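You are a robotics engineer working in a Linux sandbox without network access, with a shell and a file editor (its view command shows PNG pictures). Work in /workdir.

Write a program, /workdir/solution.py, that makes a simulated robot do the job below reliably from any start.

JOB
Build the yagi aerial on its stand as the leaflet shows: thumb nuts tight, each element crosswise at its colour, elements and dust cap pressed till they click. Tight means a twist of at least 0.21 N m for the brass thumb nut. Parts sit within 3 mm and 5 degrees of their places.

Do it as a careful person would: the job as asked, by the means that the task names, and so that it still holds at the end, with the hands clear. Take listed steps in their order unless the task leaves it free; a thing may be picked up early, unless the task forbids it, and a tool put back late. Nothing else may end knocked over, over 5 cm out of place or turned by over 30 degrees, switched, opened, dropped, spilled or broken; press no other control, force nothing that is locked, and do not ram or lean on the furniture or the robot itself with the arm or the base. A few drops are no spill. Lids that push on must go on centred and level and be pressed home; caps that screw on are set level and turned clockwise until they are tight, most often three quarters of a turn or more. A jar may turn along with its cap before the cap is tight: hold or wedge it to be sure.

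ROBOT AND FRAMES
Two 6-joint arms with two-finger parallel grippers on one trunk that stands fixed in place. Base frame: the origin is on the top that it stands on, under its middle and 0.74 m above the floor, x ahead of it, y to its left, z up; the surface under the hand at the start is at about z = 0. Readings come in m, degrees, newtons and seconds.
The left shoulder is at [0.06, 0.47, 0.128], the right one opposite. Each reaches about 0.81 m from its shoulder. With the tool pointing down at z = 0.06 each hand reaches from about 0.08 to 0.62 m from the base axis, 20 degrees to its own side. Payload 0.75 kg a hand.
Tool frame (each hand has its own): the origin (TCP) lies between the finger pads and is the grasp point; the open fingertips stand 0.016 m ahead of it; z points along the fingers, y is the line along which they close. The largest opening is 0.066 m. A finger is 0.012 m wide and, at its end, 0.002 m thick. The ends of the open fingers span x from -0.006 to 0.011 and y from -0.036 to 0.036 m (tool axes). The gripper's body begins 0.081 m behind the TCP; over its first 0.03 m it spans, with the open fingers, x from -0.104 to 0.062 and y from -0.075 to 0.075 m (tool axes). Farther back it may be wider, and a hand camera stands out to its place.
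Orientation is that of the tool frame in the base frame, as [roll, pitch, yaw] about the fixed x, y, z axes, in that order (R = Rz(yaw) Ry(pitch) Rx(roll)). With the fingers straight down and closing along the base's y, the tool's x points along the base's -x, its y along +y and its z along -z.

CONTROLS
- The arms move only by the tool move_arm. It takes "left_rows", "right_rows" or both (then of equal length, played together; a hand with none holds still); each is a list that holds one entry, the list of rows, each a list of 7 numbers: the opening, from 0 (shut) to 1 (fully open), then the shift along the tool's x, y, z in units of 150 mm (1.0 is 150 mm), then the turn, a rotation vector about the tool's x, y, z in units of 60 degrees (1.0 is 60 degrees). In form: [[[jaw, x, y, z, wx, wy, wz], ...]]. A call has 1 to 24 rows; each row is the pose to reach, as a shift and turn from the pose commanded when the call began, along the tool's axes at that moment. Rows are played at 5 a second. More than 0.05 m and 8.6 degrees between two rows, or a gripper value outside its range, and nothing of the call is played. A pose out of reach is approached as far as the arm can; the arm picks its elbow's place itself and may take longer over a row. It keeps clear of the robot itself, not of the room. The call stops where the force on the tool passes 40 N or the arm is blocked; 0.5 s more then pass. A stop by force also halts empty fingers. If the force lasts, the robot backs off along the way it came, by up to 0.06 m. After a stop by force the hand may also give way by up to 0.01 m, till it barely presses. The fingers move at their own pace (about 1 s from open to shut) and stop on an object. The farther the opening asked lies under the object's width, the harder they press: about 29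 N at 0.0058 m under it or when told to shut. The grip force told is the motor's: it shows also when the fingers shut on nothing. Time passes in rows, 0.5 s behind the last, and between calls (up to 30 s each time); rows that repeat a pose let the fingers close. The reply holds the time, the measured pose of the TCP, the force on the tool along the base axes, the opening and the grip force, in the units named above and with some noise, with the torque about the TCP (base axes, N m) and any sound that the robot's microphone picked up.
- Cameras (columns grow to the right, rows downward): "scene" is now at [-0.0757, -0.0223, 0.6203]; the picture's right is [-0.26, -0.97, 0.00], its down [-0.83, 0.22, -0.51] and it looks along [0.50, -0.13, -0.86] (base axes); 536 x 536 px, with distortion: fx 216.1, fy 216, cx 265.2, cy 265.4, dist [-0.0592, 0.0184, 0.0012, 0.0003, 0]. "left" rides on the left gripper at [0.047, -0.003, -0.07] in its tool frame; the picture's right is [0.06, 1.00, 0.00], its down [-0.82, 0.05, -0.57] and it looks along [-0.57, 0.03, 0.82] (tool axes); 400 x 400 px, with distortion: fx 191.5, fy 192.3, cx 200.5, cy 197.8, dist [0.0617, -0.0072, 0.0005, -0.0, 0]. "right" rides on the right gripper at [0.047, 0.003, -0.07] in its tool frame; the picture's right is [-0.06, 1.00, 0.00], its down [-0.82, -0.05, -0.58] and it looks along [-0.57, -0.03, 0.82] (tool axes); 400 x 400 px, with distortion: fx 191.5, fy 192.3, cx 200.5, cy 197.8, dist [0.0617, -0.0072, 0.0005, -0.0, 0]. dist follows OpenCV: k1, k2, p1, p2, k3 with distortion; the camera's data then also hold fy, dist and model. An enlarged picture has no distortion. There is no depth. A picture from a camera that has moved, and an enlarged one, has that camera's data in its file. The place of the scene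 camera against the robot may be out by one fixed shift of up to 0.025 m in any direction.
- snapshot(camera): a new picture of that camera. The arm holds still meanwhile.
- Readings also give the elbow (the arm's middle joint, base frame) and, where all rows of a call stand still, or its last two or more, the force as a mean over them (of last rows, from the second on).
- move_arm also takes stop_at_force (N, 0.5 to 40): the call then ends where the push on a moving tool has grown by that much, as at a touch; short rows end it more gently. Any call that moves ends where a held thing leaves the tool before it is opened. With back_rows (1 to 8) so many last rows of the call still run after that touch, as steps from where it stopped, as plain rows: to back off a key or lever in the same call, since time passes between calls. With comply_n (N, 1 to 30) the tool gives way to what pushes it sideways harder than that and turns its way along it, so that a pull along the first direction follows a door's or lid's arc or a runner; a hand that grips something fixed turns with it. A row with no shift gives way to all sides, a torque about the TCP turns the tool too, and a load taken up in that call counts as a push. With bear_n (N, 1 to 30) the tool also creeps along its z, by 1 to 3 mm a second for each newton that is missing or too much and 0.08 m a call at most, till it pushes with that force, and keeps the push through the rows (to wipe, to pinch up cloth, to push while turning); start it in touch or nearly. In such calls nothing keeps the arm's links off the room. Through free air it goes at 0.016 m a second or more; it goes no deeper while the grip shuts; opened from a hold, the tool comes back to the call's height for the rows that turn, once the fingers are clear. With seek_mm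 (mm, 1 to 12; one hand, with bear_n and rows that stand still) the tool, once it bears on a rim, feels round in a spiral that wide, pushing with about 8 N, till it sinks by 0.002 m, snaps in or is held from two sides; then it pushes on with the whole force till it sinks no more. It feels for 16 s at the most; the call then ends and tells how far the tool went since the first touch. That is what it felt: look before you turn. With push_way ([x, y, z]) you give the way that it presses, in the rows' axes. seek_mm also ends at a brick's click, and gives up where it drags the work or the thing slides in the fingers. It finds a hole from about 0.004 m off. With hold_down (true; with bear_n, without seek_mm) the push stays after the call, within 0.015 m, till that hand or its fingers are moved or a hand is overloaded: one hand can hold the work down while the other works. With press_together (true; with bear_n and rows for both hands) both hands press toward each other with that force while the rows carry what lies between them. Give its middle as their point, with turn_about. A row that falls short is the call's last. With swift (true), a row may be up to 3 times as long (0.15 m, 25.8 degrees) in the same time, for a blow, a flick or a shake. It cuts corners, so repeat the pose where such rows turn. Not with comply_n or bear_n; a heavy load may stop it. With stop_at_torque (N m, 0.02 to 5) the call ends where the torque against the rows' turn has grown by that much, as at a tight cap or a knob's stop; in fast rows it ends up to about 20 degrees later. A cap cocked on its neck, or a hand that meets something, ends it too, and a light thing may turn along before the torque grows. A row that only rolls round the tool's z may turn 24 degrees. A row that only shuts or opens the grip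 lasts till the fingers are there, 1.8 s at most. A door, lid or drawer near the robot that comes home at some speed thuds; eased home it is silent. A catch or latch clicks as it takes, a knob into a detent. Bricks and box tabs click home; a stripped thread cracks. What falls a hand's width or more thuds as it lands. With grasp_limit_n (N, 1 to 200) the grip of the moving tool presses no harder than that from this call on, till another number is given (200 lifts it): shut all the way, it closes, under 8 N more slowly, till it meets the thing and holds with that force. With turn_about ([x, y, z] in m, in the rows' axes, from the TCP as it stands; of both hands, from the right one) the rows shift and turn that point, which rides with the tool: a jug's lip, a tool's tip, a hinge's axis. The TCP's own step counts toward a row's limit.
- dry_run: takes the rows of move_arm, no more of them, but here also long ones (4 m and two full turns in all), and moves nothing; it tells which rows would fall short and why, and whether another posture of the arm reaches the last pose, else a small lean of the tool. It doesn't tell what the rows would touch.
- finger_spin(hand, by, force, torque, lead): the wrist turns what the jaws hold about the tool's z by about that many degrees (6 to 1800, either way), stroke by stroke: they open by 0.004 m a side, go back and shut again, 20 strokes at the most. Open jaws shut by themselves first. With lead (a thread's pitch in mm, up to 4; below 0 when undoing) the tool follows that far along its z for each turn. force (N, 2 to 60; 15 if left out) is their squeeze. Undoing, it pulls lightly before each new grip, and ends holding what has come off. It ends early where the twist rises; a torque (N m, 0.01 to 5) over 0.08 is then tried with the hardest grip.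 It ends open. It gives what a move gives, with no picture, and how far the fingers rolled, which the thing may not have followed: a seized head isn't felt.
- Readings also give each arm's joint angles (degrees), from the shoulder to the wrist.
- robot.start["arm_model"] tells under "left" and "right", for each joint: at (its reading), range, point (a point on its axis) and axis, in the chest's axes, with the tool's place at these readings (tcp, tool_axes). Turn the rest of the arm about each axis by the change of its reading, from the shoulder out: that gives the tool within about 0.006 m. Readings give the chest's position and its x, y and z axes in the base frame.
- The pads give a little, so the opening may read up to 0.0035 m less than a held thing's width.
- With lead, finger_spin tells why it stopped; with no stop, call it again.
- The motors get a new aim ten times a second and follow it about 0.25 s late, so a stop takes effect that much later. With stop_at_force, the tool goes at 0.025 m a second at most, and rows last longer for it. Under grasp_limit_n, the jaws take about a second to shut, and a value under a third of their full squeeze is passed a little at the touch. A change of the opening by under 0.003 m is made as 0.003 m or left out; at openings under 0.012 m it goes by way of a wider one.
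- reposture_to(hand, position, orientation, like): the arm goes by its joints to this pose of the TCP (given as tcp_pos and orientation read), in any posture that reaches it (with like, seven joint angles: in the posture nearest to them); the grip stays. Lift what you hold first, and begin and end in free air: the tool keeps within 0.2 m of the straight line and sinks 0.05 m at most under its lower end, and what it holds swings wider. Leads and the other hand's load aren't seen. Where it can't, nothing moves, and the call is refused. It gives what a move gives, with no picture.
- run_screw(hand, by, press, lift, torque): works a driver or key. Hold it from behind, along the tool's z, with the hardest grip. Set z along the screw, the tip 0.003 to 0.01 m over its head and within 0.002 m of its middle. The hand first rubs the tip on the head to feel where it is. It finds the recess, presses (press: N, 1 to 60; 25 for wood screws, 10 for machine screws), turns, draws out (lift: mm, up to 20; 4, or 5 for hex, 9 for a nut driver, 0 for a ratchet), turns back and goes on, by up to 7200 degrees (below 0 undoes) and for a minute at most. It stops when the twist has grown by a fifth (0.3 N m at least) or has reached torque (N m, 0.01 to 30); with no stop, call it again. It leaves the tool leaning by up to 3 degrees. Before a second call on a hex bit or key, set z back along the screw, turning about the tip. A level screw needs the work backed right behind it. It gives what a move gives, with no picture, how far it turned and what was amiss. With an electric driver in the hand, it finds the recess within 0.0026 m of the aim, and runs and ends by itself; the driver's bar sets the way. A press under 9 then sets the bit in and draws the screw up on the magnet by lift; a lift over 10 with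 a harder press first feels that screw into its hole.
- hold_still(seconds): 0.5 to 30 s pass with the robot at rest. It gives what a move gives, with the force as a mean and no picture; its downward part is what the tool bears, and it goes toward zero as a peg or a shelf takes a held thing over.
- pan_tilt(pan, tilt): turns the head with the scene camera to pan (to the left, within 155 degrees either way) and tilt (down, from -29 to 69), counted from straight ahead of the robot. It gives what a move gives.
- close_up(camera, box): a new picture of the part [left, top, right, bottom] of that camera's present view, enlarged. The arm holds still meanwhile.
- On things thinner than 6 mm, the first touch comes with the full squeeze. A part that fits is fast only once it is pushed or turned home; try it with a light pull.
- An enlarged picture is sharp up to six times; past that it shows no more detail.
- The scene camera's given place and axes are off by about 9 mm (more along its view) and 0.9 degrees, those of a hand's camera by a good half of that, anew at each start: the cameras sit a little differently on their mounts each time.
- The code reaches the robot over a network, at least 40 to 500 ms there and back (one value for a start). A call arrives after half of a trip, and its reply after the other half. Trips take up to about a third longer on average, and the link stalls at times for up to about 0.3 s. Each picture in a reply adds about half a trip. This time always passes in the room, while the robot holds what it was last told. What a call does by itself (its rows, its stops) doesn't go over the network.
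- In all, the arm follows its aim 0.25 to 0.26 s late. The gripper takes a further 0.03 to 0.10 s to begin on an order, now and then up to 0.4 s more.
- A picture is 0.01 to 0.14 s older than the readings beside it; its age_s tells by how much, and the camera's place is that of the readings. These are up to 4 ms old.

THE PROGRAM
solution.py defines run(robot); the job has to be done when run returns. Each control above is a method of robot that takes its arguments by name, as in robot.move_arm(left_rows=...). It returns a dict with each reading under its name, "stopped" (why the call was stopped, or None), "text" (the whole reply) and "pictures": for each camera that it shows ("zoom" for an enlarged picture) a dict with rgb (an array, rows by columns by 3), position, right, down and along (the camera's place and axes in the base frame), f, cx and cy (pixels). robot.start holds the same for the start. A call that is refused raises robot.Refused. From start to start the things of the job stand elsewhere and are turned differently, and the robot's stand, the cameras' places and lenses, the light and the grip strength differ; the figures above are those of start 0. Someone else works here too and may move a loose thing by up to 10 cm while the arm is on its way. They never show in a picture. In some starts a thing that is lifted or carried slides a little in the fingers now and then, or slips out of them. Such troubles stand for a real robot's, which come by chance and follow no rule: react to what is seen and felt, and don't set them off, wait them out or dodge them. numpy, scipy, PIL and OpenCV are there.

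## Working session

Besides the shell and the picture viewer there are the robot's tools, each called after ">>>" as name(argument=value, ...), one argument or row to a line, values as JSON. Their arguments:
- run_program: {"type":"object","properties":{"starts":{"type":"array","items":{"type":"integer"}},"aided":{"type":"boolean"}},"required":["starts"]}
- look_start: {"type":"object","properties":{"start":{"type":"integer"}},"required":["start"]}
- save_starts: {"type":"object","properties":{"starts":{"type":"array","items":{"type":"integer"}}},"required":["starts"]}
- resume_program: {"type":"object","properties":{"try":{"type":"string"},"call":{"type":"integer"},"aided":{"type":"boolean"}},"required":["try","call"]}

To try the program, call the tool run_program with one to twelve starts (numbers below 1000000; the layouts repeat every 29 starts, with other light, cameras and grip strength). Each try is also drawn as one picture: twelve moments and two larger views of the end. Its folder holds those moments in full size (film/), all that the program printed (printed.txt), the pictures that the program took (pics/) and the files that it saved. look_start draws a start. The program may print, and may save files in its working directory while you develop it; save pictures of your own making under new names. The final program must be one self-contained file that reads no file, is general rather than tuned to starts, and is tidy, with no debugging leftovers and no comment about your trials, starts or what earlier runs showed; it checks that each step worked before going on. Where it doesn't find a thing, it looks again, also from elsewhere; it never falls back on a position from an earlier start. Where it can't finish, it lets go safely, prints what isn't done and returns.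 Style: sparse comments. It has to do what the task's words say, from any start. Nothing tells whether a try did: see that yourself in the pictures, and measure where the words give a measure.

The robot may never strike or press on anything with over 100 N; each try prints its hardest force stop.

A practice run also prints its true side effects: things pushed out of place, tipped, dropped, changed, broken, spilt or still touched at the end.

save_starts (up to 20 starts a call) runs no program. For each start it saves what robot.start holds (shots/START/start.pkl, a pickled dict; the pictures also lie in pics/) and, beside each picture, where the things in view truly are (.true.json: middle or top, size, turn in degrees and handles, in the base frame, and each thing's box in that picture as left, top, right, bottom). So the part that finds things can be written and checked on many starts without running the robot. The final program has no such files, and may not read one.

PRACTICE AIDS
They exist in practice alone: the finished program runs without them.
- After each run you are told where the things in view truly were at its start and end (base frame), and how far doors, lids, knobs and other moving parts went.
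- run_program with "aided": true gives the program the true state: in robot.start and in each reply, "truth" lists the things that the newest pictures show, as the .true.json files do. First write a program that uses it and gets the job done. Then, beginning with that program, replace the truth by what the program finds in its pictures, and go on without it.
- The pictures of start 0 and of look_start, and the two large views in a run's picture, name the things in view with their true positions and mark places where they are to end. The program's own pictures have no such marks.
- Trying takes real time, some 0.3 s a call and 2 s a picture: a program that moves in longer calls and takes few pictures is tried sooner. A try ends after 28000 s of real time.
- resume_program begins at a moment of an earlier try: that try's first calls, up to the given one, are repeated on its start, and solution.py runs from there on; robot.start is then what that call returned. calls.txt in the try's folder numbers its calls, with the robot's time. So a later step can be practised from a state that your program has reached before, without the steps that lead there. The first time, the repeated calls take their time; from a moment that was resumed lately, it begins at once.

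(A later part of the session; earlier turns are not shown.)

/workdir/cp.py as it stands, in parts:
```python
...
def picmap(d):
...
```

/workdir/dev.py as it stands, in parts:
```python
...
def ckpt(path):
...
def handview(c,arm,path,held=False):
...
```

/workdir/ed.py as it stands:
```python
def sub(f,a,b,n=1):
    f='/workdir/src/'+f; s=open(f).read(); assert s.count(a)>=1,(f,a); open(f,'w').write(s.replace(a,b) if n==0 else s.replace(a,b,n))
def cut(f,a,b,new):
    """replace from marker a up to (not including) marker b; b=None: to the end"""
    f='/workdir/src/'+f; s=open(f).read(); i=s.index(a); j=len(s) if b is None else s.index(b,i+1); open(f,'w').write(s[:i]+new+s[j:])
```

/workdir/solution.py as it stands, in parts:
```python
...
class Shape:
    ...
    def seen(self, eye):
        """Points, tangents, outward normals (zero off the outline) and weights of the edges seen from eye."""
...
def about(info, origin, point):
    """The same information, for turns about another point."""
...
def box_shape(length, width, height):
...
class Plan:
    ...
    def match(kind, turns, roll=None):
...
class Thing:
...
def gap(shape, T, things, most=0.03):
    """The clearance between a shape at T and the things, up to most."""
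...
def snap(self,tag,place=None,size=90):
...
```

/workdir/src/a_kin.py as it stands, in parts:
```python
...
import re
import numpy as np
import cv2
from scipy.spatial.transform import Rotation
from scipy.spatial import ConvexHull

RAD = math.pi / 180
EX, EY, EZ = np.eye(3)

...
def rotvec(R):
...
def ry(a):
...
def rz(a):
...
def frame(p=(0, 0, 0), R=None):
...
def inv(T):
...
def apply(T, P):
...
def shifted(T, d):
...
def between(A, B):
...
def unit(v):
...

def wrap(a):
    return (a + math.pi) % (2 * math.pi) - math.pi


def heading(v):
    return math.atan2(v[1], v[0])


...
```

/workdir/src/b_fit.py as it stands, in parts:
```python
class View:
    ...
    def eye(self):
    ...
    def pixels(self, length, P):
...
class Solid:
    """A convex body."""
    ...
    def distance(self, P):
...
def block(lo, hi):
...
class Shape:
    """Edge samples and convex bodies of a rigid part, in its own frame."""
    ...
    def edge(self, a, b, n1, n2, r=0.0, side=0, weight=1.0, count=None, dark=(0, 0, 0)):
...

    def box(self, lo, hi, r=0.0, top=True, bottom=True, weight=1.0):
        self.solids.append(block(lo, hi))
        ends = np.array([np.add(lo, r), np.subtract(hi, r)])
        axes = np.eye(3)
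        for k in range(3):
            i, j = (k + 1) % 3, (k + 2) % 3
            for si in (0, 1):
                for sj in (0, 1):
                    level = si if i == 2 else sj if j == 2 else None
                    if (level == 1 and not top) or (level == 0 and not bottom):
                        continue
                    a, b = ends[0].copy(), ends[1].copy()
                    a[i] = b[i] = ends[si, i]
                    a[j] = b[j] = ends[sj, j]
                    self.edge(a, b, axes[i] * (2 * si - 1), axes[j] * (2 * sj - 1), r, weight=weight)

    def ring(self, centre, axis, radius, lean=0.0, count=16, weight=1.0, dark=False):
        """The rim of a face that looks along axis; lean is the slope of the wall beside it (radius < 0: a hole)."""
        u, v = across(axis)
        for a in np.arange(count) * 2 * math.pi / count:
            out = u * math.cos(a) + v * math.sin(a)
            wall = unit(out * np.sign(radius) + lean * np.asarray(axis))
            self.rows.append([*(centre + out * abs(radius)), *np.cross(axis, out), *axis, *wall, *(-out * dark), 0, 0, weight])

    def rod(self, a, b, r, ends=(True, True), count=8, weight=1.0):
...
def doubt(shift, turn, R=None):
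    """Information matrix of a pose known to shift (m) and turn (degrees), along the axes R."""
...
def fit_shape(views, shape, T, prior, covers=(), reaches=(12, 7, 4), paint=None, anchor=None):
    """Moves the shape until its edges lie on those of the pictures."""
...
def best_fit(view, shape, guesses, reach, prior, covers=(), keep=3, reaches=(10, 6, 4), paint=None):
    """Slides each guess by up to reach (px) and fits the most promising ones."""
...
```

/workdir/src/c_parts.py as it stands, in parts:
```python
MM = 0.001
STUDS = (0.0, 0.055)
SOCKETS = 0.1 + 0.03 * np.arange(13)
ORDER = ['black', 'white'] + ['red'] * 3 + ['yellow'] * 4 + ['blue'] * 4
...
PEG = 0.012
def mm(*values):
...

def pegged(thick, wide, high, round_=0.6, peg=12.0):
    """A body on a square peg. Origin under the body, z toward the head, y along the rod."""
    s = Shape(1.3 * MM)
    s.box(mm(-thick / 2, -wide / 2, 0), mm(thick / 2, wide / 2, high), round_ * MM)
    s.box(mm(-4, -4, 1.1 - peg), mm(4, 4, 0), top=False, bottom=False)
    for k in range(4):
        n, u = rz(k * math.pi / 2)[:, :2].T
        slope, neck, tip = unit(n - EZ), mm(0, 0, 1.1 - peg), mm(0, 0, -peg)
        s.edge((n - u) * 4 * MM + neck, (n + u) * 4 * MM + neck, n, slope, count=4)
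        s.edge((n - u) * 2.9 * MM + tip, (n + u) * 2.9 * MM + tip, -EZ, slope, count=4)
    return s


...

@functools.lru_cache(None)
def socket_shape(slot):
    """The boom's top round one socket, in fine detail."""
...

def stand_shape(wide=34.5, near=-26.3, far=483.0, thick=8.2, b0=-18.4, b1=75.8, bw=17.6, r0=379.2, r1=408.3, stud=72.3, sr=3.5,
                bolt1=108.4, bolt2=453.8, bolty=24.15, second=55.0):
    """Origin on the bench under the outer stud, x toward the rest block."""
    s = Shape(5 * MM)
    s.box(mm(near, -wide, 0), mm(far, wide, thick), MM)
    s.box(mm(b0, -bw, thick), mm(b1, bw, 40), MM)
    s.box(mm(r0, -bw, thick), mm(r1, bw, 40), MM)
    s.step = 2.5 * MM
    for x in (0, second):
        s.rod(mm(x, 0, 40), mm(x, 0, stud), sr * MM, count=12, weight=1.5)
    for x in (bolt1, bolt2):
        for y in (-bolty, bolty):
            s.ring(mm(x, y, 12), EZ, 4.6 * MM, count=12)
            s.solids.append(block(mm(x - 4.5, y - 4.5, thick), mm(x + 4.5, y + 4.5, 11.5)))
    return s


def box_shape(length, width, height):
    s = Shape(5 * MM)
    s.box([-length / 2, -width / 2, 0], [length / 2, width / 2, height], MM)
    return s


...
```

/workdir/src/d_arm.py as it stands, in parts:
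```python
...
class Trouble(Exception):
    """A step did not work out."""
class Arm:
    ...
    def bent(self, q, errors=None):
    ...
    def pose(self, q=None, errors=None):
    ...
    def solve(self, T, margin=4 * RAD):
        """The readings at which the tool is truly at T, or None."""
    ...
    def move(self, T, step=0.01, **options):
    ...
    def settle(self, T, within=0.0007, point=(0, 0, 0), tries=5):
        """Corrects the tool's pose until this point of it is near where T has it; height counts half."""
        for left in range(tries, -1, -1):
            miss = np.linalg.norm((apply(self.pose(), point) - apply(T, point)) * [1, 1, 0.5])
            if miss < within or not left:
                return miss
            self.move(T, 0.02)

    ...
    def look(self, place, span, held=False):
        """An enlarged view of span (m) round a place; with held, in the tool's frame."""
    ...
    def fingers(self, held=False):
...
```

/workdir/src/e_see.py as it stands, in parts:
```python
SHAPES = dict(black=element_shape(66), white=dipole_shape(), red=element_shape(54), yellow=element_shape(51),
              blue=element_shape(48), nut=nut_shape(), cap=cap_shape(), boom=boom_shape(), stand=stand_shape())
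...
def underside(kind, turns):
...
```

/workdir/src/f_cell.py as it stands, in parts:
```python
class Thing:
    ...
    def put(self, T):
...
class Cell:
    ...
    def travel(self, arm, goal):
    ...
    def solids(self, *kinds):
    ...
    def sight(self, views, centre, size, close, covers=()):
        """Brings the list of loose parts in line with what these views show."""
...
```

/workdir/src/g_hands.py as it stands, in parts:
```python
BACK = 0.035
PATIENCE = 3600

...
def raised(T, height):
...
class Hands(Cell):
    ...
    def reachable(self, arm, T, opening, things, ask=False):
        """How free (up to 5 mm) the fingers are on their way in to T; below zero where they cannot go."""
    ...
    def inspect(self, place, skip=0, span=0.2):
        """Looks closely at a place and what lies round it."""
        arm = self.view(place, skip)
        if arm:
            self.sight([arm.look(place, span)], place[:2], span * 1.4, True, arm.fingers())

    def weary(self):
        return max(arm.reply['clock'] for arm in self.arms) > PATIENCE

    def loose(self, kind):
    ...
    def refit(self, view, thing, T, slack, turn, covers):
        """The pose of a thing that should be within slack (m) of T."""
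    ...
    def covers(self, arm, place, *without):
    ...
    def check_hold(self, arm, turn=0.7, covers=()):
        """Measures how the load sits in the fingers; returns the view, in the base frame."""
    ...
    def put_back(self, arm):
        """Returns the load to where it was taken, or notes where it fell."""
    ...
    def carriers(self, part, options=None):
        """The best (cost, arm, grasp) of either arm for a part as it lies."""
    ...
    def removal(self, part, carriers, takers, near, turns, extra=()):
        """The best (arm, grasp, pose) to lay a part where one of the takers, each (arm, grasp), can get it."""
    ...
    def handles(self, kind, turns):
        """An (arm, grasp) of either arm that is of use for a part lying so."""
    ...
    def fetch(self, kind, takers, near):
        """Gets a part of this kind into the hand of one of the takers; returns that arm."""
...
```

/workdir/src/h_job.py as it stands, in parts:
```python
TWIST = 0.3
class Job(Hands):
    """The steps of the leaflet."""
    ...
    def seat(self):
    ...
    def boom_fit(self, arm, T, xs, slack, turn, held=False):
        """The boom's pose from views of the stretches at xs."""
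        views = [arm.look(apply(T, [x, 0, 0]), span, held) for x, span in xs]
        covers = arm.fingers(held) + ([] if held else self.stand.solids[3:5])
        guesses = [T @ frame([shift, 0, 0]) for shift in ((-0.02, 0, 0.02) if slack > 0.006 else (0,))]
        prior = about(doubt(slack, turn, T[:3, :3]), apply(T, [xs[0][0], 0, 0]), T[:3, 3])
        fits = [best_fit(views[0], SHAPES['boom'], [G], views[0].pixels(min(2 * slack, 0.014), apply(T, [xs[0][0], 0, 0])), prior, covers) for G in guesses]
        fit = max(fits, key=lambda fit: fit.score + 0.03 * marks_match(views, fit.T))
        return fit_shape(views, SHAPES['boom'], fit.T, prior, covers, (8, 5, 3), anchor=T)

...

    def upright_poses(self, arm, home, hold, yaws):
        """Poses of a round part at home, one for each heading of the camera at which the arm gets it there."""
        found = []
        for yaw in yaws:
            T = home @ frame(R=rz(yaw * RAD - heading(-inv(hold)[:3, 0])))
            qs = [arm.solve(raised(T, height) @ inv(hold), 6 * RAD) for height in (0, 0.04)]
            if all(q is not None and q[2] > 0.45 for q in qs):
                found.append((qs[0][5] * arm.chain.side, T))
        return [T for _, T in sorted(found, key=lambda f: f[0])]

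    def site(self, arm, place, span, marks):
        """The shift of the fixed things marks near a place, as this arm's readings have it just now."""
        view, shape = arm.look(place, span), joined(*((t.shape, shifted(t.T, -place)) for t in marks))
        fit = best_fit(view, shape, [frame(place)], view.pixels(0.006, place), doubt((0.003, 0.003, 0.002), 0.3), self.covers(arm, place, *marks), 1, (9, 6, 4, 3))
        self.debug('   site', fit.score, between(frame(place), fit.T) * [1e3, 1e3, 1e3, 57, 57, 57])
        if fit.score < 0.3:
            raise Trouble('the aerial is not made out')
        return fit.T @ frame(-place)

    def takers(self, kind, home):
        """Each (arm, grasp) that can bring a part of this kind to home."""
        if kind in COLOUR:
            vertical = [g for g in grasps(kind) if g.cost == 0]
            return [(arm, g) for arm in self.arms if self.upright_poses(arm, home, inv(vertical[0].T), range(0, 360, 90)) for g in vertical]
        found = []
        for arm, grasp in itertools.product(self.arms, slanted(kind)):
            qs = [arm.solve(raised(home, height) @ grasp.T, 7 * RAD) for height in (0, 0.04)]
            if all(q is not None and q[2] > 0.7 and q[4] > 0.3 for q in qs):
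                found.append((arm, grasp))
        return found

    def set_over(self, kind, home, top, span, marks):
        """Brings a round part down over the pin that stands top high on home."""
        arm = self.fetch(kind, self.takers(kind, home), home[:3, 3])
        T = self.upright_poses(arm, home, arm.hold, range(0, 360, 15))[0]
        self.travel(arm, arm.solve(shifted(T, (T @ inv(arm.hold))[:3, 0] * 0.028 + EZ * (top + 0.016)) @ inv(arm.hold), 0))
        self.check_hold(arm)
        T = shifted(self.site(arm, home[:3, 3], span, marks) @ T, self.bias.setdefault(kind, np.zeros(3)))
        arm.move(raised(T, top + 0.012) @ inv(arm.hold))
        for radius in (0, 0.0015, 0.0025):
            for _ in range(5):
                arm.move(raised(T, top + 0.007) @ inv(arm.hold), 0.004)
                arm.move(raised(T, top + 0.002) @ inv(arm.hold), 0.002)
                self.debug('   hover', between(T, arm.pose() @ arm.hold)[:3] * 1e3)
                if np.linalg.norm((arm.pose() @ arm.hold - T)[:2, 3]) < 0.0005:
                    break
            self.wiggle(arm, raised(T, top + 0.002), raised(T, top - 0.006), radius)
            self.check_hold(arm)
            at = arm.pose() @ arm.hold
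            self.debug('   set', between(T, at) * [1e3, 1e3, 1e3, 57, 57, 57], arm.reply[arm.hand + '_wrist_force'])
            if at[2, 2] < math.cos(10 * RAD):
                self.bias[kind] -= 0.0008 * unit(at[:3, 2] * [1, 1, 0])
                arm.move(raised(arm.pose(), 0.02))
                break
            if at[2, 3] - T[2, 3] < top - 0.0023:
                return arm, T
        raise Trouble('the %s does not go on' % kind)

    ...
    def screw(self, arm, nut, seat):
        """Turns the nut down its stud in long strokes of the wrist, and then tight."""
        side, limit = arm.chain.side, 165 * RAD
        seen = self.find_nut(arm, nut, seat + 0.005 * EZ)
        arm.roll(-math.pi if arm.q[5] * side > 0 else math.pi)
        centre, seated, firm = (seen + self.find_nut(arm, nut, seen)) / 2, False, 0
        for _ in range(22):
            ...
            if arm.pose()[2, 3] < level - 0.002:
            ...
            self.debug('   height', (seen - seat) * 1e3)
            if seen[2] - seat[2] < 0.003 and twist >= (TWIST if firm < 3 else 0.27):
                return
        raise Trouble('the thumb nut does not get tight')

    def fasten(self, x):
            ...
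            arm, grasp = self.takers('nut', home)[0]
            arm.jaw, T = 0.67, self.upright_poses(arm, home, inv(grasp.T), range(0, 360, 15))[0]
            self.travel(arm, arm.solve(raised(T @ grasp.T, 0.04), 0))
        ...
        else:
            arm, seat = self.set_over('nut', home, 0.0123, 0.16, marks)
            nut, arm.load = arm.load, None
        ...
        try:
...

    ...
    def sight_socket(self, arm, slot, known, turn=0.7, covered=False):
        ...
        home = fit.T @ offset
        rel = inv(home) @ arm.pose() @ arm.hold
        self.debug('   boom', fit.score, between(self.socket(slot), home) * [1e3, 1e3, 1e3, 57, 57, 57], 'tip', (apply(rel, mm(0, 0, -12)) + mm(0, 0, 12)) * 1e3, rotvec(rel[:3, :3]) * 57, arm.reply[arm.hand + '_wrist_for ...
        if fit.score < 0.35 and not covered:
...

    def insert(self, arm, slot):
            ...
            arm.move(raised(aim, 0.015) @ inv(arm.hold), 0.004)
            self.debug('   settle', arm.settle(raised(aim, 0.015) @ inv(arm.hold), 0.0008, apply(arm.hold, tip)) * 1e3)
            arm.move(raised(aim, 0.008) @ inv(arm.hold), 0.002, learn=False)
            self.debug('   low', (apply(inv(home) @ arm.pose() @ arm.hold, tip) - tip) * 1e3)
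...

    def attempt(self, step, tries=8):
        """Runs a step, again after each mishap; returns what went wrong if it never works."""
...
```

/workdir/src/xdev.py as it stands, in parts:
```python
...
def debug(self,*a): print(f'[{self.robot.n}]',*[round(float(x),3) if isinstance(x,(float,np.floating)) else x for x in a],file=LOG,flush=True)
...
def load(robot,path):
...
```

```bash
cd /workdir; cp -r src src_bak4; cat > t.py <<'E'
from ed import *
cut('h_job.py','    def upright_poses','    def site(','''    def upright_pose(self, arm, home, hold, bend=0.45):
        """A round part's pose at home that leaves the wrist most room to turn it clockwise; None if the elbow cannot stay bent."""
        found = []
        for yaw in range(0, 360, 15):
            T = home @ frame(R=rz(yaw * RAD - heading(-inv(hold)[:3, 0])))
            qs = [arm.solve(raised(T, height) @ inv(hold), 6 * RAD) for height in (0, 0.04)]
            if all(q is not None and q[2] > bend for q in qs):
                found.append((qs[0][5] * arm.chain.side, T))
        return min(found, key=lambda f: f[0], default=(0, None))[1]

''')
sub('h_job.py','''            return [(arm, g) for arm in self.arms if self.upright_poses(arm, home, inv(vertical[0].T), range(0, 360, 90)) for g in vertical]
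''','''            easy, able = ([arm for arm in self.arms if self.upright_pose(arm, home, inv(vertical[0].T), bend) is not None] for bend in (0.8, 0.45))
            return list(itertools.product(easy or able, vertical))
''')
cut('h_job.py','    def set_over','        for radius in (0, 0.0015, 0.0025)','''    def set_over(self, kind, home, top, span, marks, aside=0.0):
        """Brings a round part down over the pin that stands top high on home, after a look from that far aside."""
        arm = self.fetch(kind, self.takers(kind, home), home[:3, 3])
        T = self.upright_pose(arm, home, arm.hold)
        if T is None:
            raise Trouble('the %s sits askew in the fingers' % kind)
        self.travel(arm, arm.solve(raised(T, top + 0.023) @ inv(arm.hold) @ frame(aside * EX), 0))
        self.check_hold(arm)
        T = shifted(self.site(arm, home[:3, 3], span, marks) @ T, self.bias.setdefault(kind, np.zeros(3)))
        arm.move(raised(T, top + 0.017) @ inv(arm.hold), 0.006)
''')
sub('h_job.py',"arm.jaw, T = 0.67, self.upright_poses(arm, home, inv(grasp.T), range(0, 360, 15))[0]","arm.jaw, T = 0.67, self.upright_pose(arm, home, inv(grasp.T))")
sub('h_job.py',"self.set_over('nut', home, 0.0123, 0.16, marks)","self.set_over('nut', home, 0.0123, 0.16, marks, 0.028)")
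sub('h_job.py',"""            self.debug('   settle', arm.settle(raised(aim, 0.015) @ inv(arm.hold), 0.0008, apply(arm.hold, tip)) * 1e3)
""","""            arm.settle(raised(aim, 0.015) @ inv(arm.hold), 0.0008, apply(arm.hold, tip))
""")
sub('h_job.py',"""        rel = inv(home) @ arm.pose() @ arm.hold
""","")
sub('h_job.py',"(apply(rel, mm(0, 0, -12)) + mm(0, 0, 12)) * 1e3, rotvec(rel[:3, :3]) * 57,","(apply(inv(home) @ arm.pose() @ arm.hold, mm(0, 0, -12)) + mm(0, 0, 12)) * 1e3, between(home, arm.pose() @ arm.hold)[3:] * 57,")
sub('d_arm.py',"            if miss < within or not left:","            if miss < within or not left or self.reply.get('stopped'):")
sub('g_hands.py',"PATIENCE = 3600","PATIENCE = 4500")
sub('g_hands.py',"""        if arm:
            self.sight([arm.look(place, span)], place[:2], span * 1.4, True, arm.fingers())
""","""        if arm:
            view = arm.look(place, span)
            for thing in self.furniture:
                if thing.shape.rows and thing.solids[0].distance(place) < 0.05:
                    self.locate(thing, view, place, self.covers(arm, place, thing))
            self.sight([view], place[:2], span * 1.4, True, arm.fingers())

    def locate(self, thing, view, place, covers):
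        \"\"\"Corrects the place of a wooden block from a close view.\"\"\"
        prior, paint = doubt((0.005, 0.005, 0.0002), (0.05, 0.05, 1.5)), view.paint['wood']
        fit = best_fit(view, thing.shape, [thing.T], view.pixels(0.009, place), prior, covers, 1, (9, 6), paint)
        fit = fit_shape([view], thing.shape, fit.T, prior, covers, (6, 4, 3), paint, thing.T)
        self.debug('   block', fit.score, fit.count, between(thing.T, fit.T) * [1e3, 1e3, 1e3, 57, 57, 57])
        if fit.score > 0.6 and fit.count > 20:
            thing.put(fit.T)
""")
E
python3 t.py; cat > t.py <<'E'
from dev import *
from cp import picmap
import glob
for r in ('051_start24','051_start31','051_start45','051_start23','051_start51','051_start25','051_start26','051_start27'):
    c=ckpt(f'runs/{r}/ck_s19.pkl')
    out=[]
    for kind,home in (('cap',c.home('cap')),('nut',c.seat()@frame([0.055,0,0])),('nut',c.seat())):
        tk=c.takers(kind,home)
        for arm in c.arms:
            g=tk[0][1]; T=c.upright_pose(arm,home,inv(g.T))
            q=None if T is None else arm.solve(raised(T,0.035)@g.T@frame(EX*0.028*(kind=='nut')),0)
            out.append(f"{kind} {arm.hand[0]}{'*' if any(a is arm for a,_ in tk) else ' '} {'--' if T is None else 'XX' if q is None else round(q[2]/RAD)}")
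    print(r,(c.home('cap')[:2,3]*1e3).round(),' | '.join(out))
c=ckpt('runs/051_start45/ck_s6.pkl'); arm=c.arms[0]; pm=picmap('runs/051_start45'); b=c.furniture[2]; T0=b.T
for n in (409,416,423,428,471,488):
    if n not in pm: continue
    v,q=handview(c,arm,pm[n]); arm.q=q; arm.width=0.066; b.put(T0); p=mm(302,374,7)
    c.locate(b,v,p,c.covers(arm,p,b))
print([n for n in pm if 400<n<530])
E
python3 t.py
```

```text
051_start24 [240. -53.] cap l  39 | cap r* 80 | nut l* 65 | nut r* 44 | nut l* 82 | nut r  --
051_start31 [283.  -1.] cap l* 56 | cap r* 57 | nut l* 74 | nut r  -- | nut l* 89 | nut r  --
051_start45 [297. 199.] cap l* 105 | cap r  -- | nut l* 113 | nut r  -- | nut l* 120 | nut r  --
051_start23 [239. 148.] cap l* 102 | cap r  -- | nut l* 113 | nut r  -- | nut l* 121 | nut r  --
051_start51 [287. 198.] cap l* 106 | cap r  -- | nut l* 114 | nut r  -- | nut l* 121 | nut r  --
051_start25 [291.  -4.] cap l* 53 | cap r* 57 | nut l* 72 | nut r  -- | nut l* 87 | nut r  --
051_start26 [293. 197.] cap l* 105 | cap r  -- | nut l* 113 | nut r  -- | nut l* 120 | nut r  --
051_start27 [298.  -2.] cap l* 53 | cap r* 55 | nut l* 71 | nut r  -- | nut l* 86 | nut r  --
[384]    block 0.89 30 [-2.28 -6.5   0.03 -0.    0.    0.1 ]
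[402, 405, 409, 414, 417, 421, 424, 426, 429, 432, 434, 448, 451, 452, 453, 454, 455, 457, 458, 459, 461, 462, 463, 465, 468, 472, 480, 482, 485, 487, 489, 492, 494, 502, 504, 506, 520, 522]
```

```bash
cd /workdir; cat > t.py <<'E'
from dev import *
from cp import picmap
c=ckpt('runs/051_start45/ck_s6.pkl'); arm=c.arms[0]; pm=picmap('runs/051_start45'); b=c.furniture[2]; T0=b.T
p=mm(302,374,7)
for n in (417,424,429,472,485,489,502,522,409):
    v,q=handview(c,arm,pm[n]); arm.q=q; arm.width=0.066; b.put(T0)
    c.locate(b,v,p,c.covers(arm,p,b))
c.sight([v],p[:2],0.28,True,arm.fingers())
part=[t for t in c.parts if t.kind=='black'][0]; print(part.middle*1e3,part.sure)
arm.permitted=lambda T:True
c.arms[1].permitted=lambda T:True
for cost,a,g in c.carriers(part): print(round(cost,2),a.hand,g.width,g.opening,g.cost,(part.T@g.T)[:3,2],(part.T@g.T)[:3,3]*1e3)
for n,w in ((414,.017),(421,.017),(426,.017),(432,.039),(480,.017),(482,.017)):
    v,q=handview(c,arm,pm[n]); arm.q=q; arm.width=w
    f=c.refit(v,part,part.T,0.005,5,c.covers(arm,part.middle,part)); print(n,f.score,between(part.T,f.T)*[1e3,1e3,1e3,57,57,57])
E
python3 t.py
```

```text
[384]    block 0.853 36 [-2.33 -7.14  0.08 -0.    0.    0.1 ]
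[384]    block 0.888 39 [-2.58 -7.06  0.05 -0.    0.    0.02]
[384]    block 0.698 42 [-1.49 -8.12  0.06 -0.   -0.   -0.07]
[384]    block 0.893 28 [-1.92 -2.99  0.03 -0.    0.    0.16]
[384]    block 0.506 46 [ 0.31 -5.55  0.06 -0.   -0.   -1.03]
[384]    block 0.516 47 [ 0.61 -5.63  0.06 -0.   -0.   -1.05]
[384]    block 0.559 72 [-1.18 -0.51 -0.01  0.   -0.   -0.23]
[384]    block 0.795 56 [-2.65  0.49  0.04 -0.    0.   -0.36]
[384]    block 0.89 30 [-2.28 -6.5   0.03 -0.    0.    0.1 ]
[302.07 374.01   7.16] True
8.06 left 0.008 0.017 5.0 [-0.13 -0.35 -0.93] [315.73 367.64  23.19]
8.65 left 0.008 0.014 5.0 [-0.13 -0.35 -0.93] [315.73 367.64  23.19]
9.06 left 0.008 0.014 5.0 [-0.13 -0.35 -0.93] [320.16 363.13  24.25]
414 0.6011686811722641 [-0.2  -0.49  2.02  2.02 -0.3   0.25]
421 0.5748990660292143 [-0.14 -1.95  0.67 -2.29  1.49  1.44]
426 0.52799767551156 [ 0.04 -0.13  2.63  0.59  0.84  0.99]
432 0.6063702849298853 [ 0.26 -0.66  1.11 -0.86  1.05  0.13]
480 0.5815084262286658 [-1.32 -1.26  1.62 -1.78  1.91 -0.07]
482 0.5654588627703881 [-1.54 -0.96  2.07 -2.21  1.82 -0.56]
```

```bash
cd /workdir; cat > t0.py <<'E'
from dev import *
import sys
pickle.dump({k:(np.array(s.rows),[x.corners for x in s.solids]) for k,s in SHAPES.items()},open(sys.argv[1],'wb'))
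E
python3 t0.py /tmp/before.pkl; cat > t.py <<'E'
from ed import *
cut('c_parts.py','def pegged','@functools.lru_cache(None)\ndef socket_shape','''def pegged(thick, wide):
    """A body on a square peg. Origin under the body, z toward the head, y along the rod."""
    s = Shape(1.3 * MM)
    s.box(mm(-thick / 2, -wide / 2, 0), mm(thick / 2, wide / 2, 21), 1.4 * MM)
    neck, tip = mm(0, 0, -10.9), -PEG * EZ
    s.box(mm(-4, -4, -10.9), mm(4, 4, 0), ends=False)
    for k in range(4):
        n, u = rz(k * math.pi / 2)[:, :2].T
        s.edge((n - u) * 4 * MM + neck, (n + u) * 4 * MM + neck, n, unit(n - EZ), count=4)
        s.edge((n - u) * 2.9 * MM + tip, (n + u) * 2.9 * MM + tip, -EZ, unit(n - EZ), count=4)
    return s


def element_shape(span):
    s = pegged(12, 18)
    for side in (-1, 1):
        s.rod(mm(0, side * 9, 5), mm(0, side * span / 2, 5), 1.5 * MM, (False, True), count=16, weight=0.6)
    return s


def dipole_shape():
    s = pegged(16, 24)
    s.rod(mm(0, 0, 21), mm(0, 0, 30), 4.9 * MM, (False, True), count=16)
    for side in (-1, 1):
        arc = [mm(0, side * (24.6 + 4.5 * math.sin(a)), 9.2 + 4.5 * math.cos(a)) for a in np.linspace(0, math.pi, 5)]
        wire = [mm(0, side * 12, 13.7), *arc, mm(0, side * 12, 4.7)]
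        for a, b in zip(wire, wire[1:]):
            s.rod(a, b, MM, (False, False), weight=0.7)
    return s


def nut_shape():
    """A knurled disc on a collar. Origin in the middle of the underside."""
    s, foot, neck, top = Shape(1.5 * MM), mm(0, 0, 0), mm(0, 0, 5.4), mm(0, 0, 15)
    s.rod(neck, top, 15 * MM, (False, True), count=56)
    s.ring(neck, -EZ, 15 * MM, count=56, weight=0.3)
    s.ring(top, EZ, -4.35 * MM, count=24, dark=True)
    s.ring(foot, -EZ, -5 * MM, count=24, weight=0.6)
    s.ring(foot, -EZ, 9 * MM, count=56)
    s.rod(foot, neck, 9 * MM, (False, False), weight=0.3)
    return s


def cap_shape():
    """Origin in the middle of the mouth."""
    s = Shape(MM)
    s.rod(mm(0, 0, 0), mm(0, 0, 13.2), 8 * MM, count=40)
    s.ring(mm(0, 0, 0), -EZ, -5.8 * MM, count=60, dark=True)
    s.ring(mm(0, 0, 14), EZ, 7.2 * MM, lean=1.0, count=32, weight=0.6)
    s.solids = [Solid(s.solids[0].corners * [1, 1, 14 / 13.2])]
    return s


def boom_shape():
    """Origin on the top face at the outer stud hole, x toward the far end."""
    s = Shape(5 * MM)
    s.box(mm(-17, -11, -20), mm(473, 11, 0), 0.5 * MM)
    s.solids = [block(mm(-17, -11, -20), mm(473, 11, -1.6))]
    for x in STUDS:
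        s.ring(x * EX - 1.2 * MM * EZ, EZ, -4.4 * MM, count=20, dark=True)
    for x, kind in zip(SOCKETS, ORDER):
        c, w = x * EX, 0.3 if kind == 'white' else 1.0
        for j in range(4):
            n, u = rz(j * math.pi / 2)[:, :2].T
            s.edge(*(c + ((n + e * u) * 4.2 - EZ * 1.4) * MM for e in (-1, 1)), unit(EZ - n), -n, count=4, dark=-n)
        for side in (-1, 1):
            s.edge(c + mm(-10, side * 6, 0), c + mm(10, side * 6, 0), EZ, EZ, count=4, weight=w / 2)
            for e in (-10, 10):
                s.edge(c + mm(e, side * 6, 0), c + mm(e, side * 11, 0), EZ, EZ, count=2, weight=w)
                s.edge(c + mm(e, side * 11, 0), c + mm(e, side * 11, -12), side * EY, side * EY, count=3, weight=w)
    return s


''')
cut('c_parts.py','def stand_shape','def box_shape','''def stand_shape():
    """A plate with a stud block and a rest block. Origin on the bench under the outer stud, x toward the rest block."""
    s = Shape(5 * MM)
    s.box(mm(-26.3, -34.5, 0), mm(483, 34.5, 8.2), MM)
    s.box(mm(-18.4, -17.6, 8.2), mm(75.8, 17.6, 40), MM)
    s.box(mm(379.2, -17.6, 8.2), mm(408.3, 17.6, 40), MM)
    s.step = 2.5 * MM
    for x in STUDS:
        s.rod([x, 0, 0.04], [x, 0, 0.0723], 3.5 * MM, count=12, weight=1.5)
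    for x, y in itertools.product((108.4, 453.8), (-24.15, 24.15)):
        s.ring(mm(x, y, 12), EZ, 4.6 * MM, count=12)
        s.solids.append(block(mm(x - 4.5, y - 4.5, 8.2), mm(x + 4.5, y + 4.5, 11.5)))
    return s


''')
cut('b_fit.py','    def box(self','    def ring(','''    def box(self, lo, hi, r=0.0, ends=True):
        """A box with edges rounded by r; without ends, its upright edges alone."""
        self.solids.append(block(lo, hi))
        limits, axes = np.array([np.add(lo, r), np.subtract(hi, r)]), np.eye(3)
        for k, si, sj in itertools.product((0, 1, 2) if ends else (2,), (0, 1), (0, 1)):
            i, j = (k + 1) % 3, (k + 2) % 3
            a, b = limits.copy()
            a[i] = b[i] = limits[si, i]
            a[j] = b[j] = limits[sj, j]
            self.edge(a, b, axes[i] * (2 * si - 1), axes[j] * (2 * sj - 1), r)

''')
E
python3 t.py; python3 t0.py /tmp/after.pkl; python3 - <<'E'
import pickle,numpy as np
a,b=[pickle.load(open(f'/tmp/{x}.pkl','rb')) for x in('before','after')]
for k in a: print(k,a[k][0].shape==b[k][0].shape and abs(a[k][0]-b[k][0]).max(),len(a[k][1])==len(b[k][1]) and max(abs(x-y).max() for x,y in zip(a[k][1],b[k][1])))
E
grep -n "debug\|snap(" src/[a-m]_*.py | grep -v "^\S*\s*self\.\(debug\|snap\)(" 
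```

```text
black 0.0 0.0
white 0.0 0.0
red 0.0 0.0
yellow 0.0 0.0
blue 0.0 0.0
nut 0.0 0.0
cap 0.0 0.0
boom 5.551115123125783e-17 0.0
stand 0.0 0.0
```

```bash
cd /workdir; cat > t.py <<'E'
from ed import *
cut('h_job.py','    def attempt(',None,'''    def attempt(self, step, tries=10):
        """Runs a step, again after each mishap; returns what went wrong if it never works."""
        for self.failures in range(tries):
            try:
                for arm in self.arms:
                    if arm.load:
                        self.put_back(arm)
                step()
                return None
            except (Trouble, self.robot.Refused, ValueError) as error:
                why = str(error)
                print('  mishap at %.0f s: %s' % (self.clock(), why))
                self.debug('TROUBLE', why)
                if self.weary():
                    break
        return why


def run(robot):
    job = Job(robot)
    steps = job.steps()
    for k, (name, step) in enumerate(steps):
        print('%.0f s: %s' % (job.clock(), name))
        why = job.attempt(step)
        if why:
            job.attempt(job.withdraw, 2)
            print('Stopped: %s. Not done: %s.' % (why, '; '.join(name for name, _ in steps[k:])))
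            return
    print('The aerial is built.')
''')
sub('g_hands.py','''    def weary(self):
        return max(arm.reply['clock'] for arm in self.arms) > PATIENCE
''','''    def clock(self):
        return max(arm.reply['clock'] for arm in self.arms)

    def weary(self):
        return self.clock() > PATIENCE
''')
sub('h_job.py',"""            if seen[2] - seat[2] < 0.003 and twist >= (TWIST if firm < 3 else 0.27):
                return
""","""            if seen[2] - seat[2] < 0.003 and twist >= (TWIST if firm < 3 else 0.27):
                print('  the thumb nut bears %.2f N m' % twist)
                return
""")
sub('a_kin.py','''import numpy as np
import cv2
from scipy.spatial.transform import Rotation
from scipy.spatial import ConvexHull
''','''
import cv2
import numpy as np
from scipy.spatial import ConvexHull
from scipy.spatial.transform import Rotation
''')
E
python3 t.py; cat > final.py <<'E'
import glob,re,ast,collections
head='''"""Builds the yagi aerial: boom, two thumb nuts, thirteen elements and the dust cap.

The head's camera finds the things; the hands' cameras fit edge models to them before each grip and each insertion.
Lengths are in metres and angles in radians unless marked; a pose is a 4 x 4 matrix in the base frame.
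"""
'''
s=head+''.join(open(f).read() for f in sorted(glob.glob('/workdir/src/[a-m]_*.py')))
s=''.join(l for l in s.splitlines(True) if not re.match(r'\s*self\.(debug|snap)\(',l))
assert 'debug' not in s and 'snap(' not in s
tree=ast.parse(s)
used=collections.Counter([n.id for n in ast.walk(tree) if isinstance(n,ast.Name) and isinstance(n.ctx,ast.Load)]+[n.attr for n in ast.walk(tree) if isinstance(n,ast.Attribute) and isinstance(n.ctx,ast.Load)])
for n in ast.walk(tree):
    if isinstance(n,(ast.FunctionDef,ast.ClassDef)) and not used[n.name] and not n.name.startswith('__') and n.name!='run': print('unused def',n.name)
    if isinstance(n,ast.Attribute) and isinstance(n.ctx,ast.Store) and not used[n.attr]: print('unused attr',n.attr)
    if isinstance(n,ast.FunctionDef):
        loads={m.id for m in ast.walk(n) if isinstance(m,ast.Name) and isinstance(m.ctx,ast.Load)}
        for m in ast.walk(n):
            if isinstance(m,ast.Name) and isinstance(m.ctx,ast.Store) and m.id not in loads and m.id!='_': print('unused var',n.name,m.id)
        for a in n.args.args:
            if a.arg not in loads and a.arg!='self': print('unused arg',n.name,a.arg)
for n in tree.body:
    if isinstance(n,ast.Assign):
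        for m in ast.walk(n):
            if isinstance(m,ast.Name) and isinstance(m.ctx,ast.Store) and not used[m.id]: print('unused global',m.id)
print('lines',s.count('\n'),'longest',max(map(len,s.split('\n'))),'over 150:',sum(len(l)>150 for l in s.split('\n')))
open('/workdir/solution.py','w').write(s)
E
python3 final.py; python3 -c "import solution"; awk 'length>150{print FILENAME": "FNR": "length}' src/[a-m]_*.py | head -0; awk 'length>150' solution.py | cut -c1-200
```

```text
unused def wrap
lines 2359 longest 163 over 150: 6
        slid = max((self.refit(view, part, pads @ frame(R=ry(a * RAD)) @ inv(pads) @ hold, 0.005, (2, 5, 2), covers) for a in angles), key=lambda f: f.score)
                    if best and base + carriers[0][0] > best[0] or self.reachable(taker, T @ slant.T, slant.opening + 0.01, things + list(extra)) < 0.004:
                plan = self.removal(thing, self.carriers(thing), takers if thing is part and not turns else self.handles(thing.kind, turns), near, turns,
        fits = [best_fit(views[0], SHAPES['boom'], [G], views[0].pixels(min(2 * slack, 0.014), apply(T, [xs[0][0], 0, 0])), prior, covers) for G in guesses]
        fit = best_fit(view, shape, [frame(place)], view.pixels(0.006, place), doubt((0.003, 0.003, 0.002), 0.3), self.covers(arm, place, *marks), 1, (9, 6, 4, 3))
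            if leaning.score > max(0.6, fit.score + 0.1) and gap(part.shape, leaning.T, [t for t in self.parts if t.built and t is not part]) > -0.003:
```

```bash
cd /workdir; cat > t.py <<'E'
from ed import *
cut('a_kin.py','def wrap(','def heading(','')
sub('g_hands.py',"""        slid = max((self.refit(view, part, pads @ frame(R=ry(a * RAD)) @ inv(pads) @ hold, 0.005, (2, 5, 2), covers) for a in angles), key=lambda f: f.score)
""","""        swung = [pads @ frame(R=ry(a * RAD)) @ inv(pads) @ hold for a in angles]
        slid = max((self.refit(view, part, T, 0.005, (2, 5, 2), covers) for T in swung), key=lambda f: f.score)
""")
sub('g_hands.py',"""                    if best and base + carriers[0][0] > best[0] or self.reachable(taker, T @ slant.T, slant.opening + 0.01, things + list(extra)) < 0.004:
                        continue
""","""                    if best and base + carriers[0][0] > best[0]:
                        continue
                    if self.reachable(taker, T @ slant.T, slant.opening + 0.01, things + list(extra)) < 0.004:
                        continue
""")
sub('g_hands.py',"""                plan = self.removal(thing, self.carriers(thing), takers if thing is part and not turns else self.handles(thing.kind, turns), near, turns,
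                                    list(extra) + [Thing('boom', part.T, box_shape(0.1, 0.1, 0.1))] * (thing is not part))
""","""                later = takers if thing is part and not turns else self.handles(thing.kind, turns)
                avoided = list(extra) + [Thing('space', part.T, box_shape(0.1, 0.1, 0.1))] * (thing is not part)
                plan = self.removal(thing, self.carriers(thing), later, near, turns, avoided)
""")
sub('h_job.py',"""        fits = [best_fit(views[0], SHAPES['boom'], [G], views[0].pixels(min(2 * slack, 0.014), apply(T, [xs[0][0], 0, 0])), prior, covers) for G in guesses]
""","""        fits = [best_fit(views[0], SHAPES['boom'], [G], views[0].pixels(min(2 * slack, 0.014), near), prior, covers) for G in guesses]
""")
sub('h_job.py',"""        prior = about(doubt(slack, turn, T[:3, :3]), apply(T, [xs[0][0], 0, 0]), T[:3, 3])
""","""        near = apply(T, [xs[0][0], 0, 0])
        prior = about(doubt(slack, turn, T[:3, :3]), near, T[:3, 3])
""")
sub('h_job.py',"""        fit = best_fit(view, shape, [frame(place)], view.pixels(0.006, place), doubt((0.003, 0.003, 0.002), 0.3), self.covers(arm, place, *marks), 1, (9, 6, 4, 3))
""","""        prior, covers = doubt((0.003, 0.003, 0.002), 0.3), self.covers(arm, place, *marks)
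        fit = best_fit(view, shape, [frame(place)], view.pixels(0.006, place), prior, covers, 1, (9, 6, 4, 3))
""")
sub('h_job.py',"""            if leaning.score > max(0.6, fit.score + 0.1) and gap(part.shape, leaning.T, [t for t in self.parts if t.built and t is not part]) > -0.003:
""","""            others = [t for t in self.parts if t.built and t is not part]
            if leaning.score > max(0.6, fit.score + 0.1) and gap(part.shape, leaning.T, others) > -0.003:
""")
E
python3 t.py; python3 final.py; python3 -c "import solution"; grep -n "wrap" solution.py
sed -n '/def set_over/,/def find_nut/p' solution.py
```

```text
lines 2362 longest 150 over 150: 0
    def set_over(self, kind, home, top, span, marks, aside=0.0):
        """Brings a round part down over the pin that stands top high on home, after a look from that far aside."""
        arm = self.fetch(kind, self.takers(kind, home), home[:3, 3])
        T = self.upright_pose(arm, home, arm.hold)
        if T is None:
            raise Trouble('the %s sits askew in the fingers' % kind)
        self.travel(arm, arm.solve(raised(T, top + 0.023) @ inv(arm.hold) @ frame(aside * EX), 0))
        self.check_hold(arm)
        T = shifted(self.site(arm, home[:3, 3], span, marks) @ T, self.bias.setdefault(kind, np.zeros(3)))
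        arm.move(raised(T, top + 0.017) @ inv(arm.hold), 0.006)
        for radius in (0, 0.0015, 0.0025):
            for _ in range(5):
                arm.move(raised(T, top + 0.007) @ inv(arm.hold), 0.004)
                arm.move(raised(T, top + 0.002) @ inv(arm.hold), 0.002)
                if np.linalg.norm((arm.pose() @ arm.hold - T)[:2, 3]) < 0.0005:
                    break
            self.wiggle(arm, raised(T, top + 0.002), raised(T, top - 0.006), radius)
            self.check_hold(arm)
            at = arm.pose() @ arm.hold
            if at[2, 2] < math.cos(10 * RAD):
                self.bias[kind] -= 0.0008 * unit(at[:3, 2] * [1, 1, 0])
                arm.move(raised(arm.pose(), 0.02))
                break
            if at[2, 3] - T[2, 3] < top - 0.0023:
                return arm, T
        raise Trouble('the %s does not go on' % kind)

    def find_nut(self, arm, nut, place):
```

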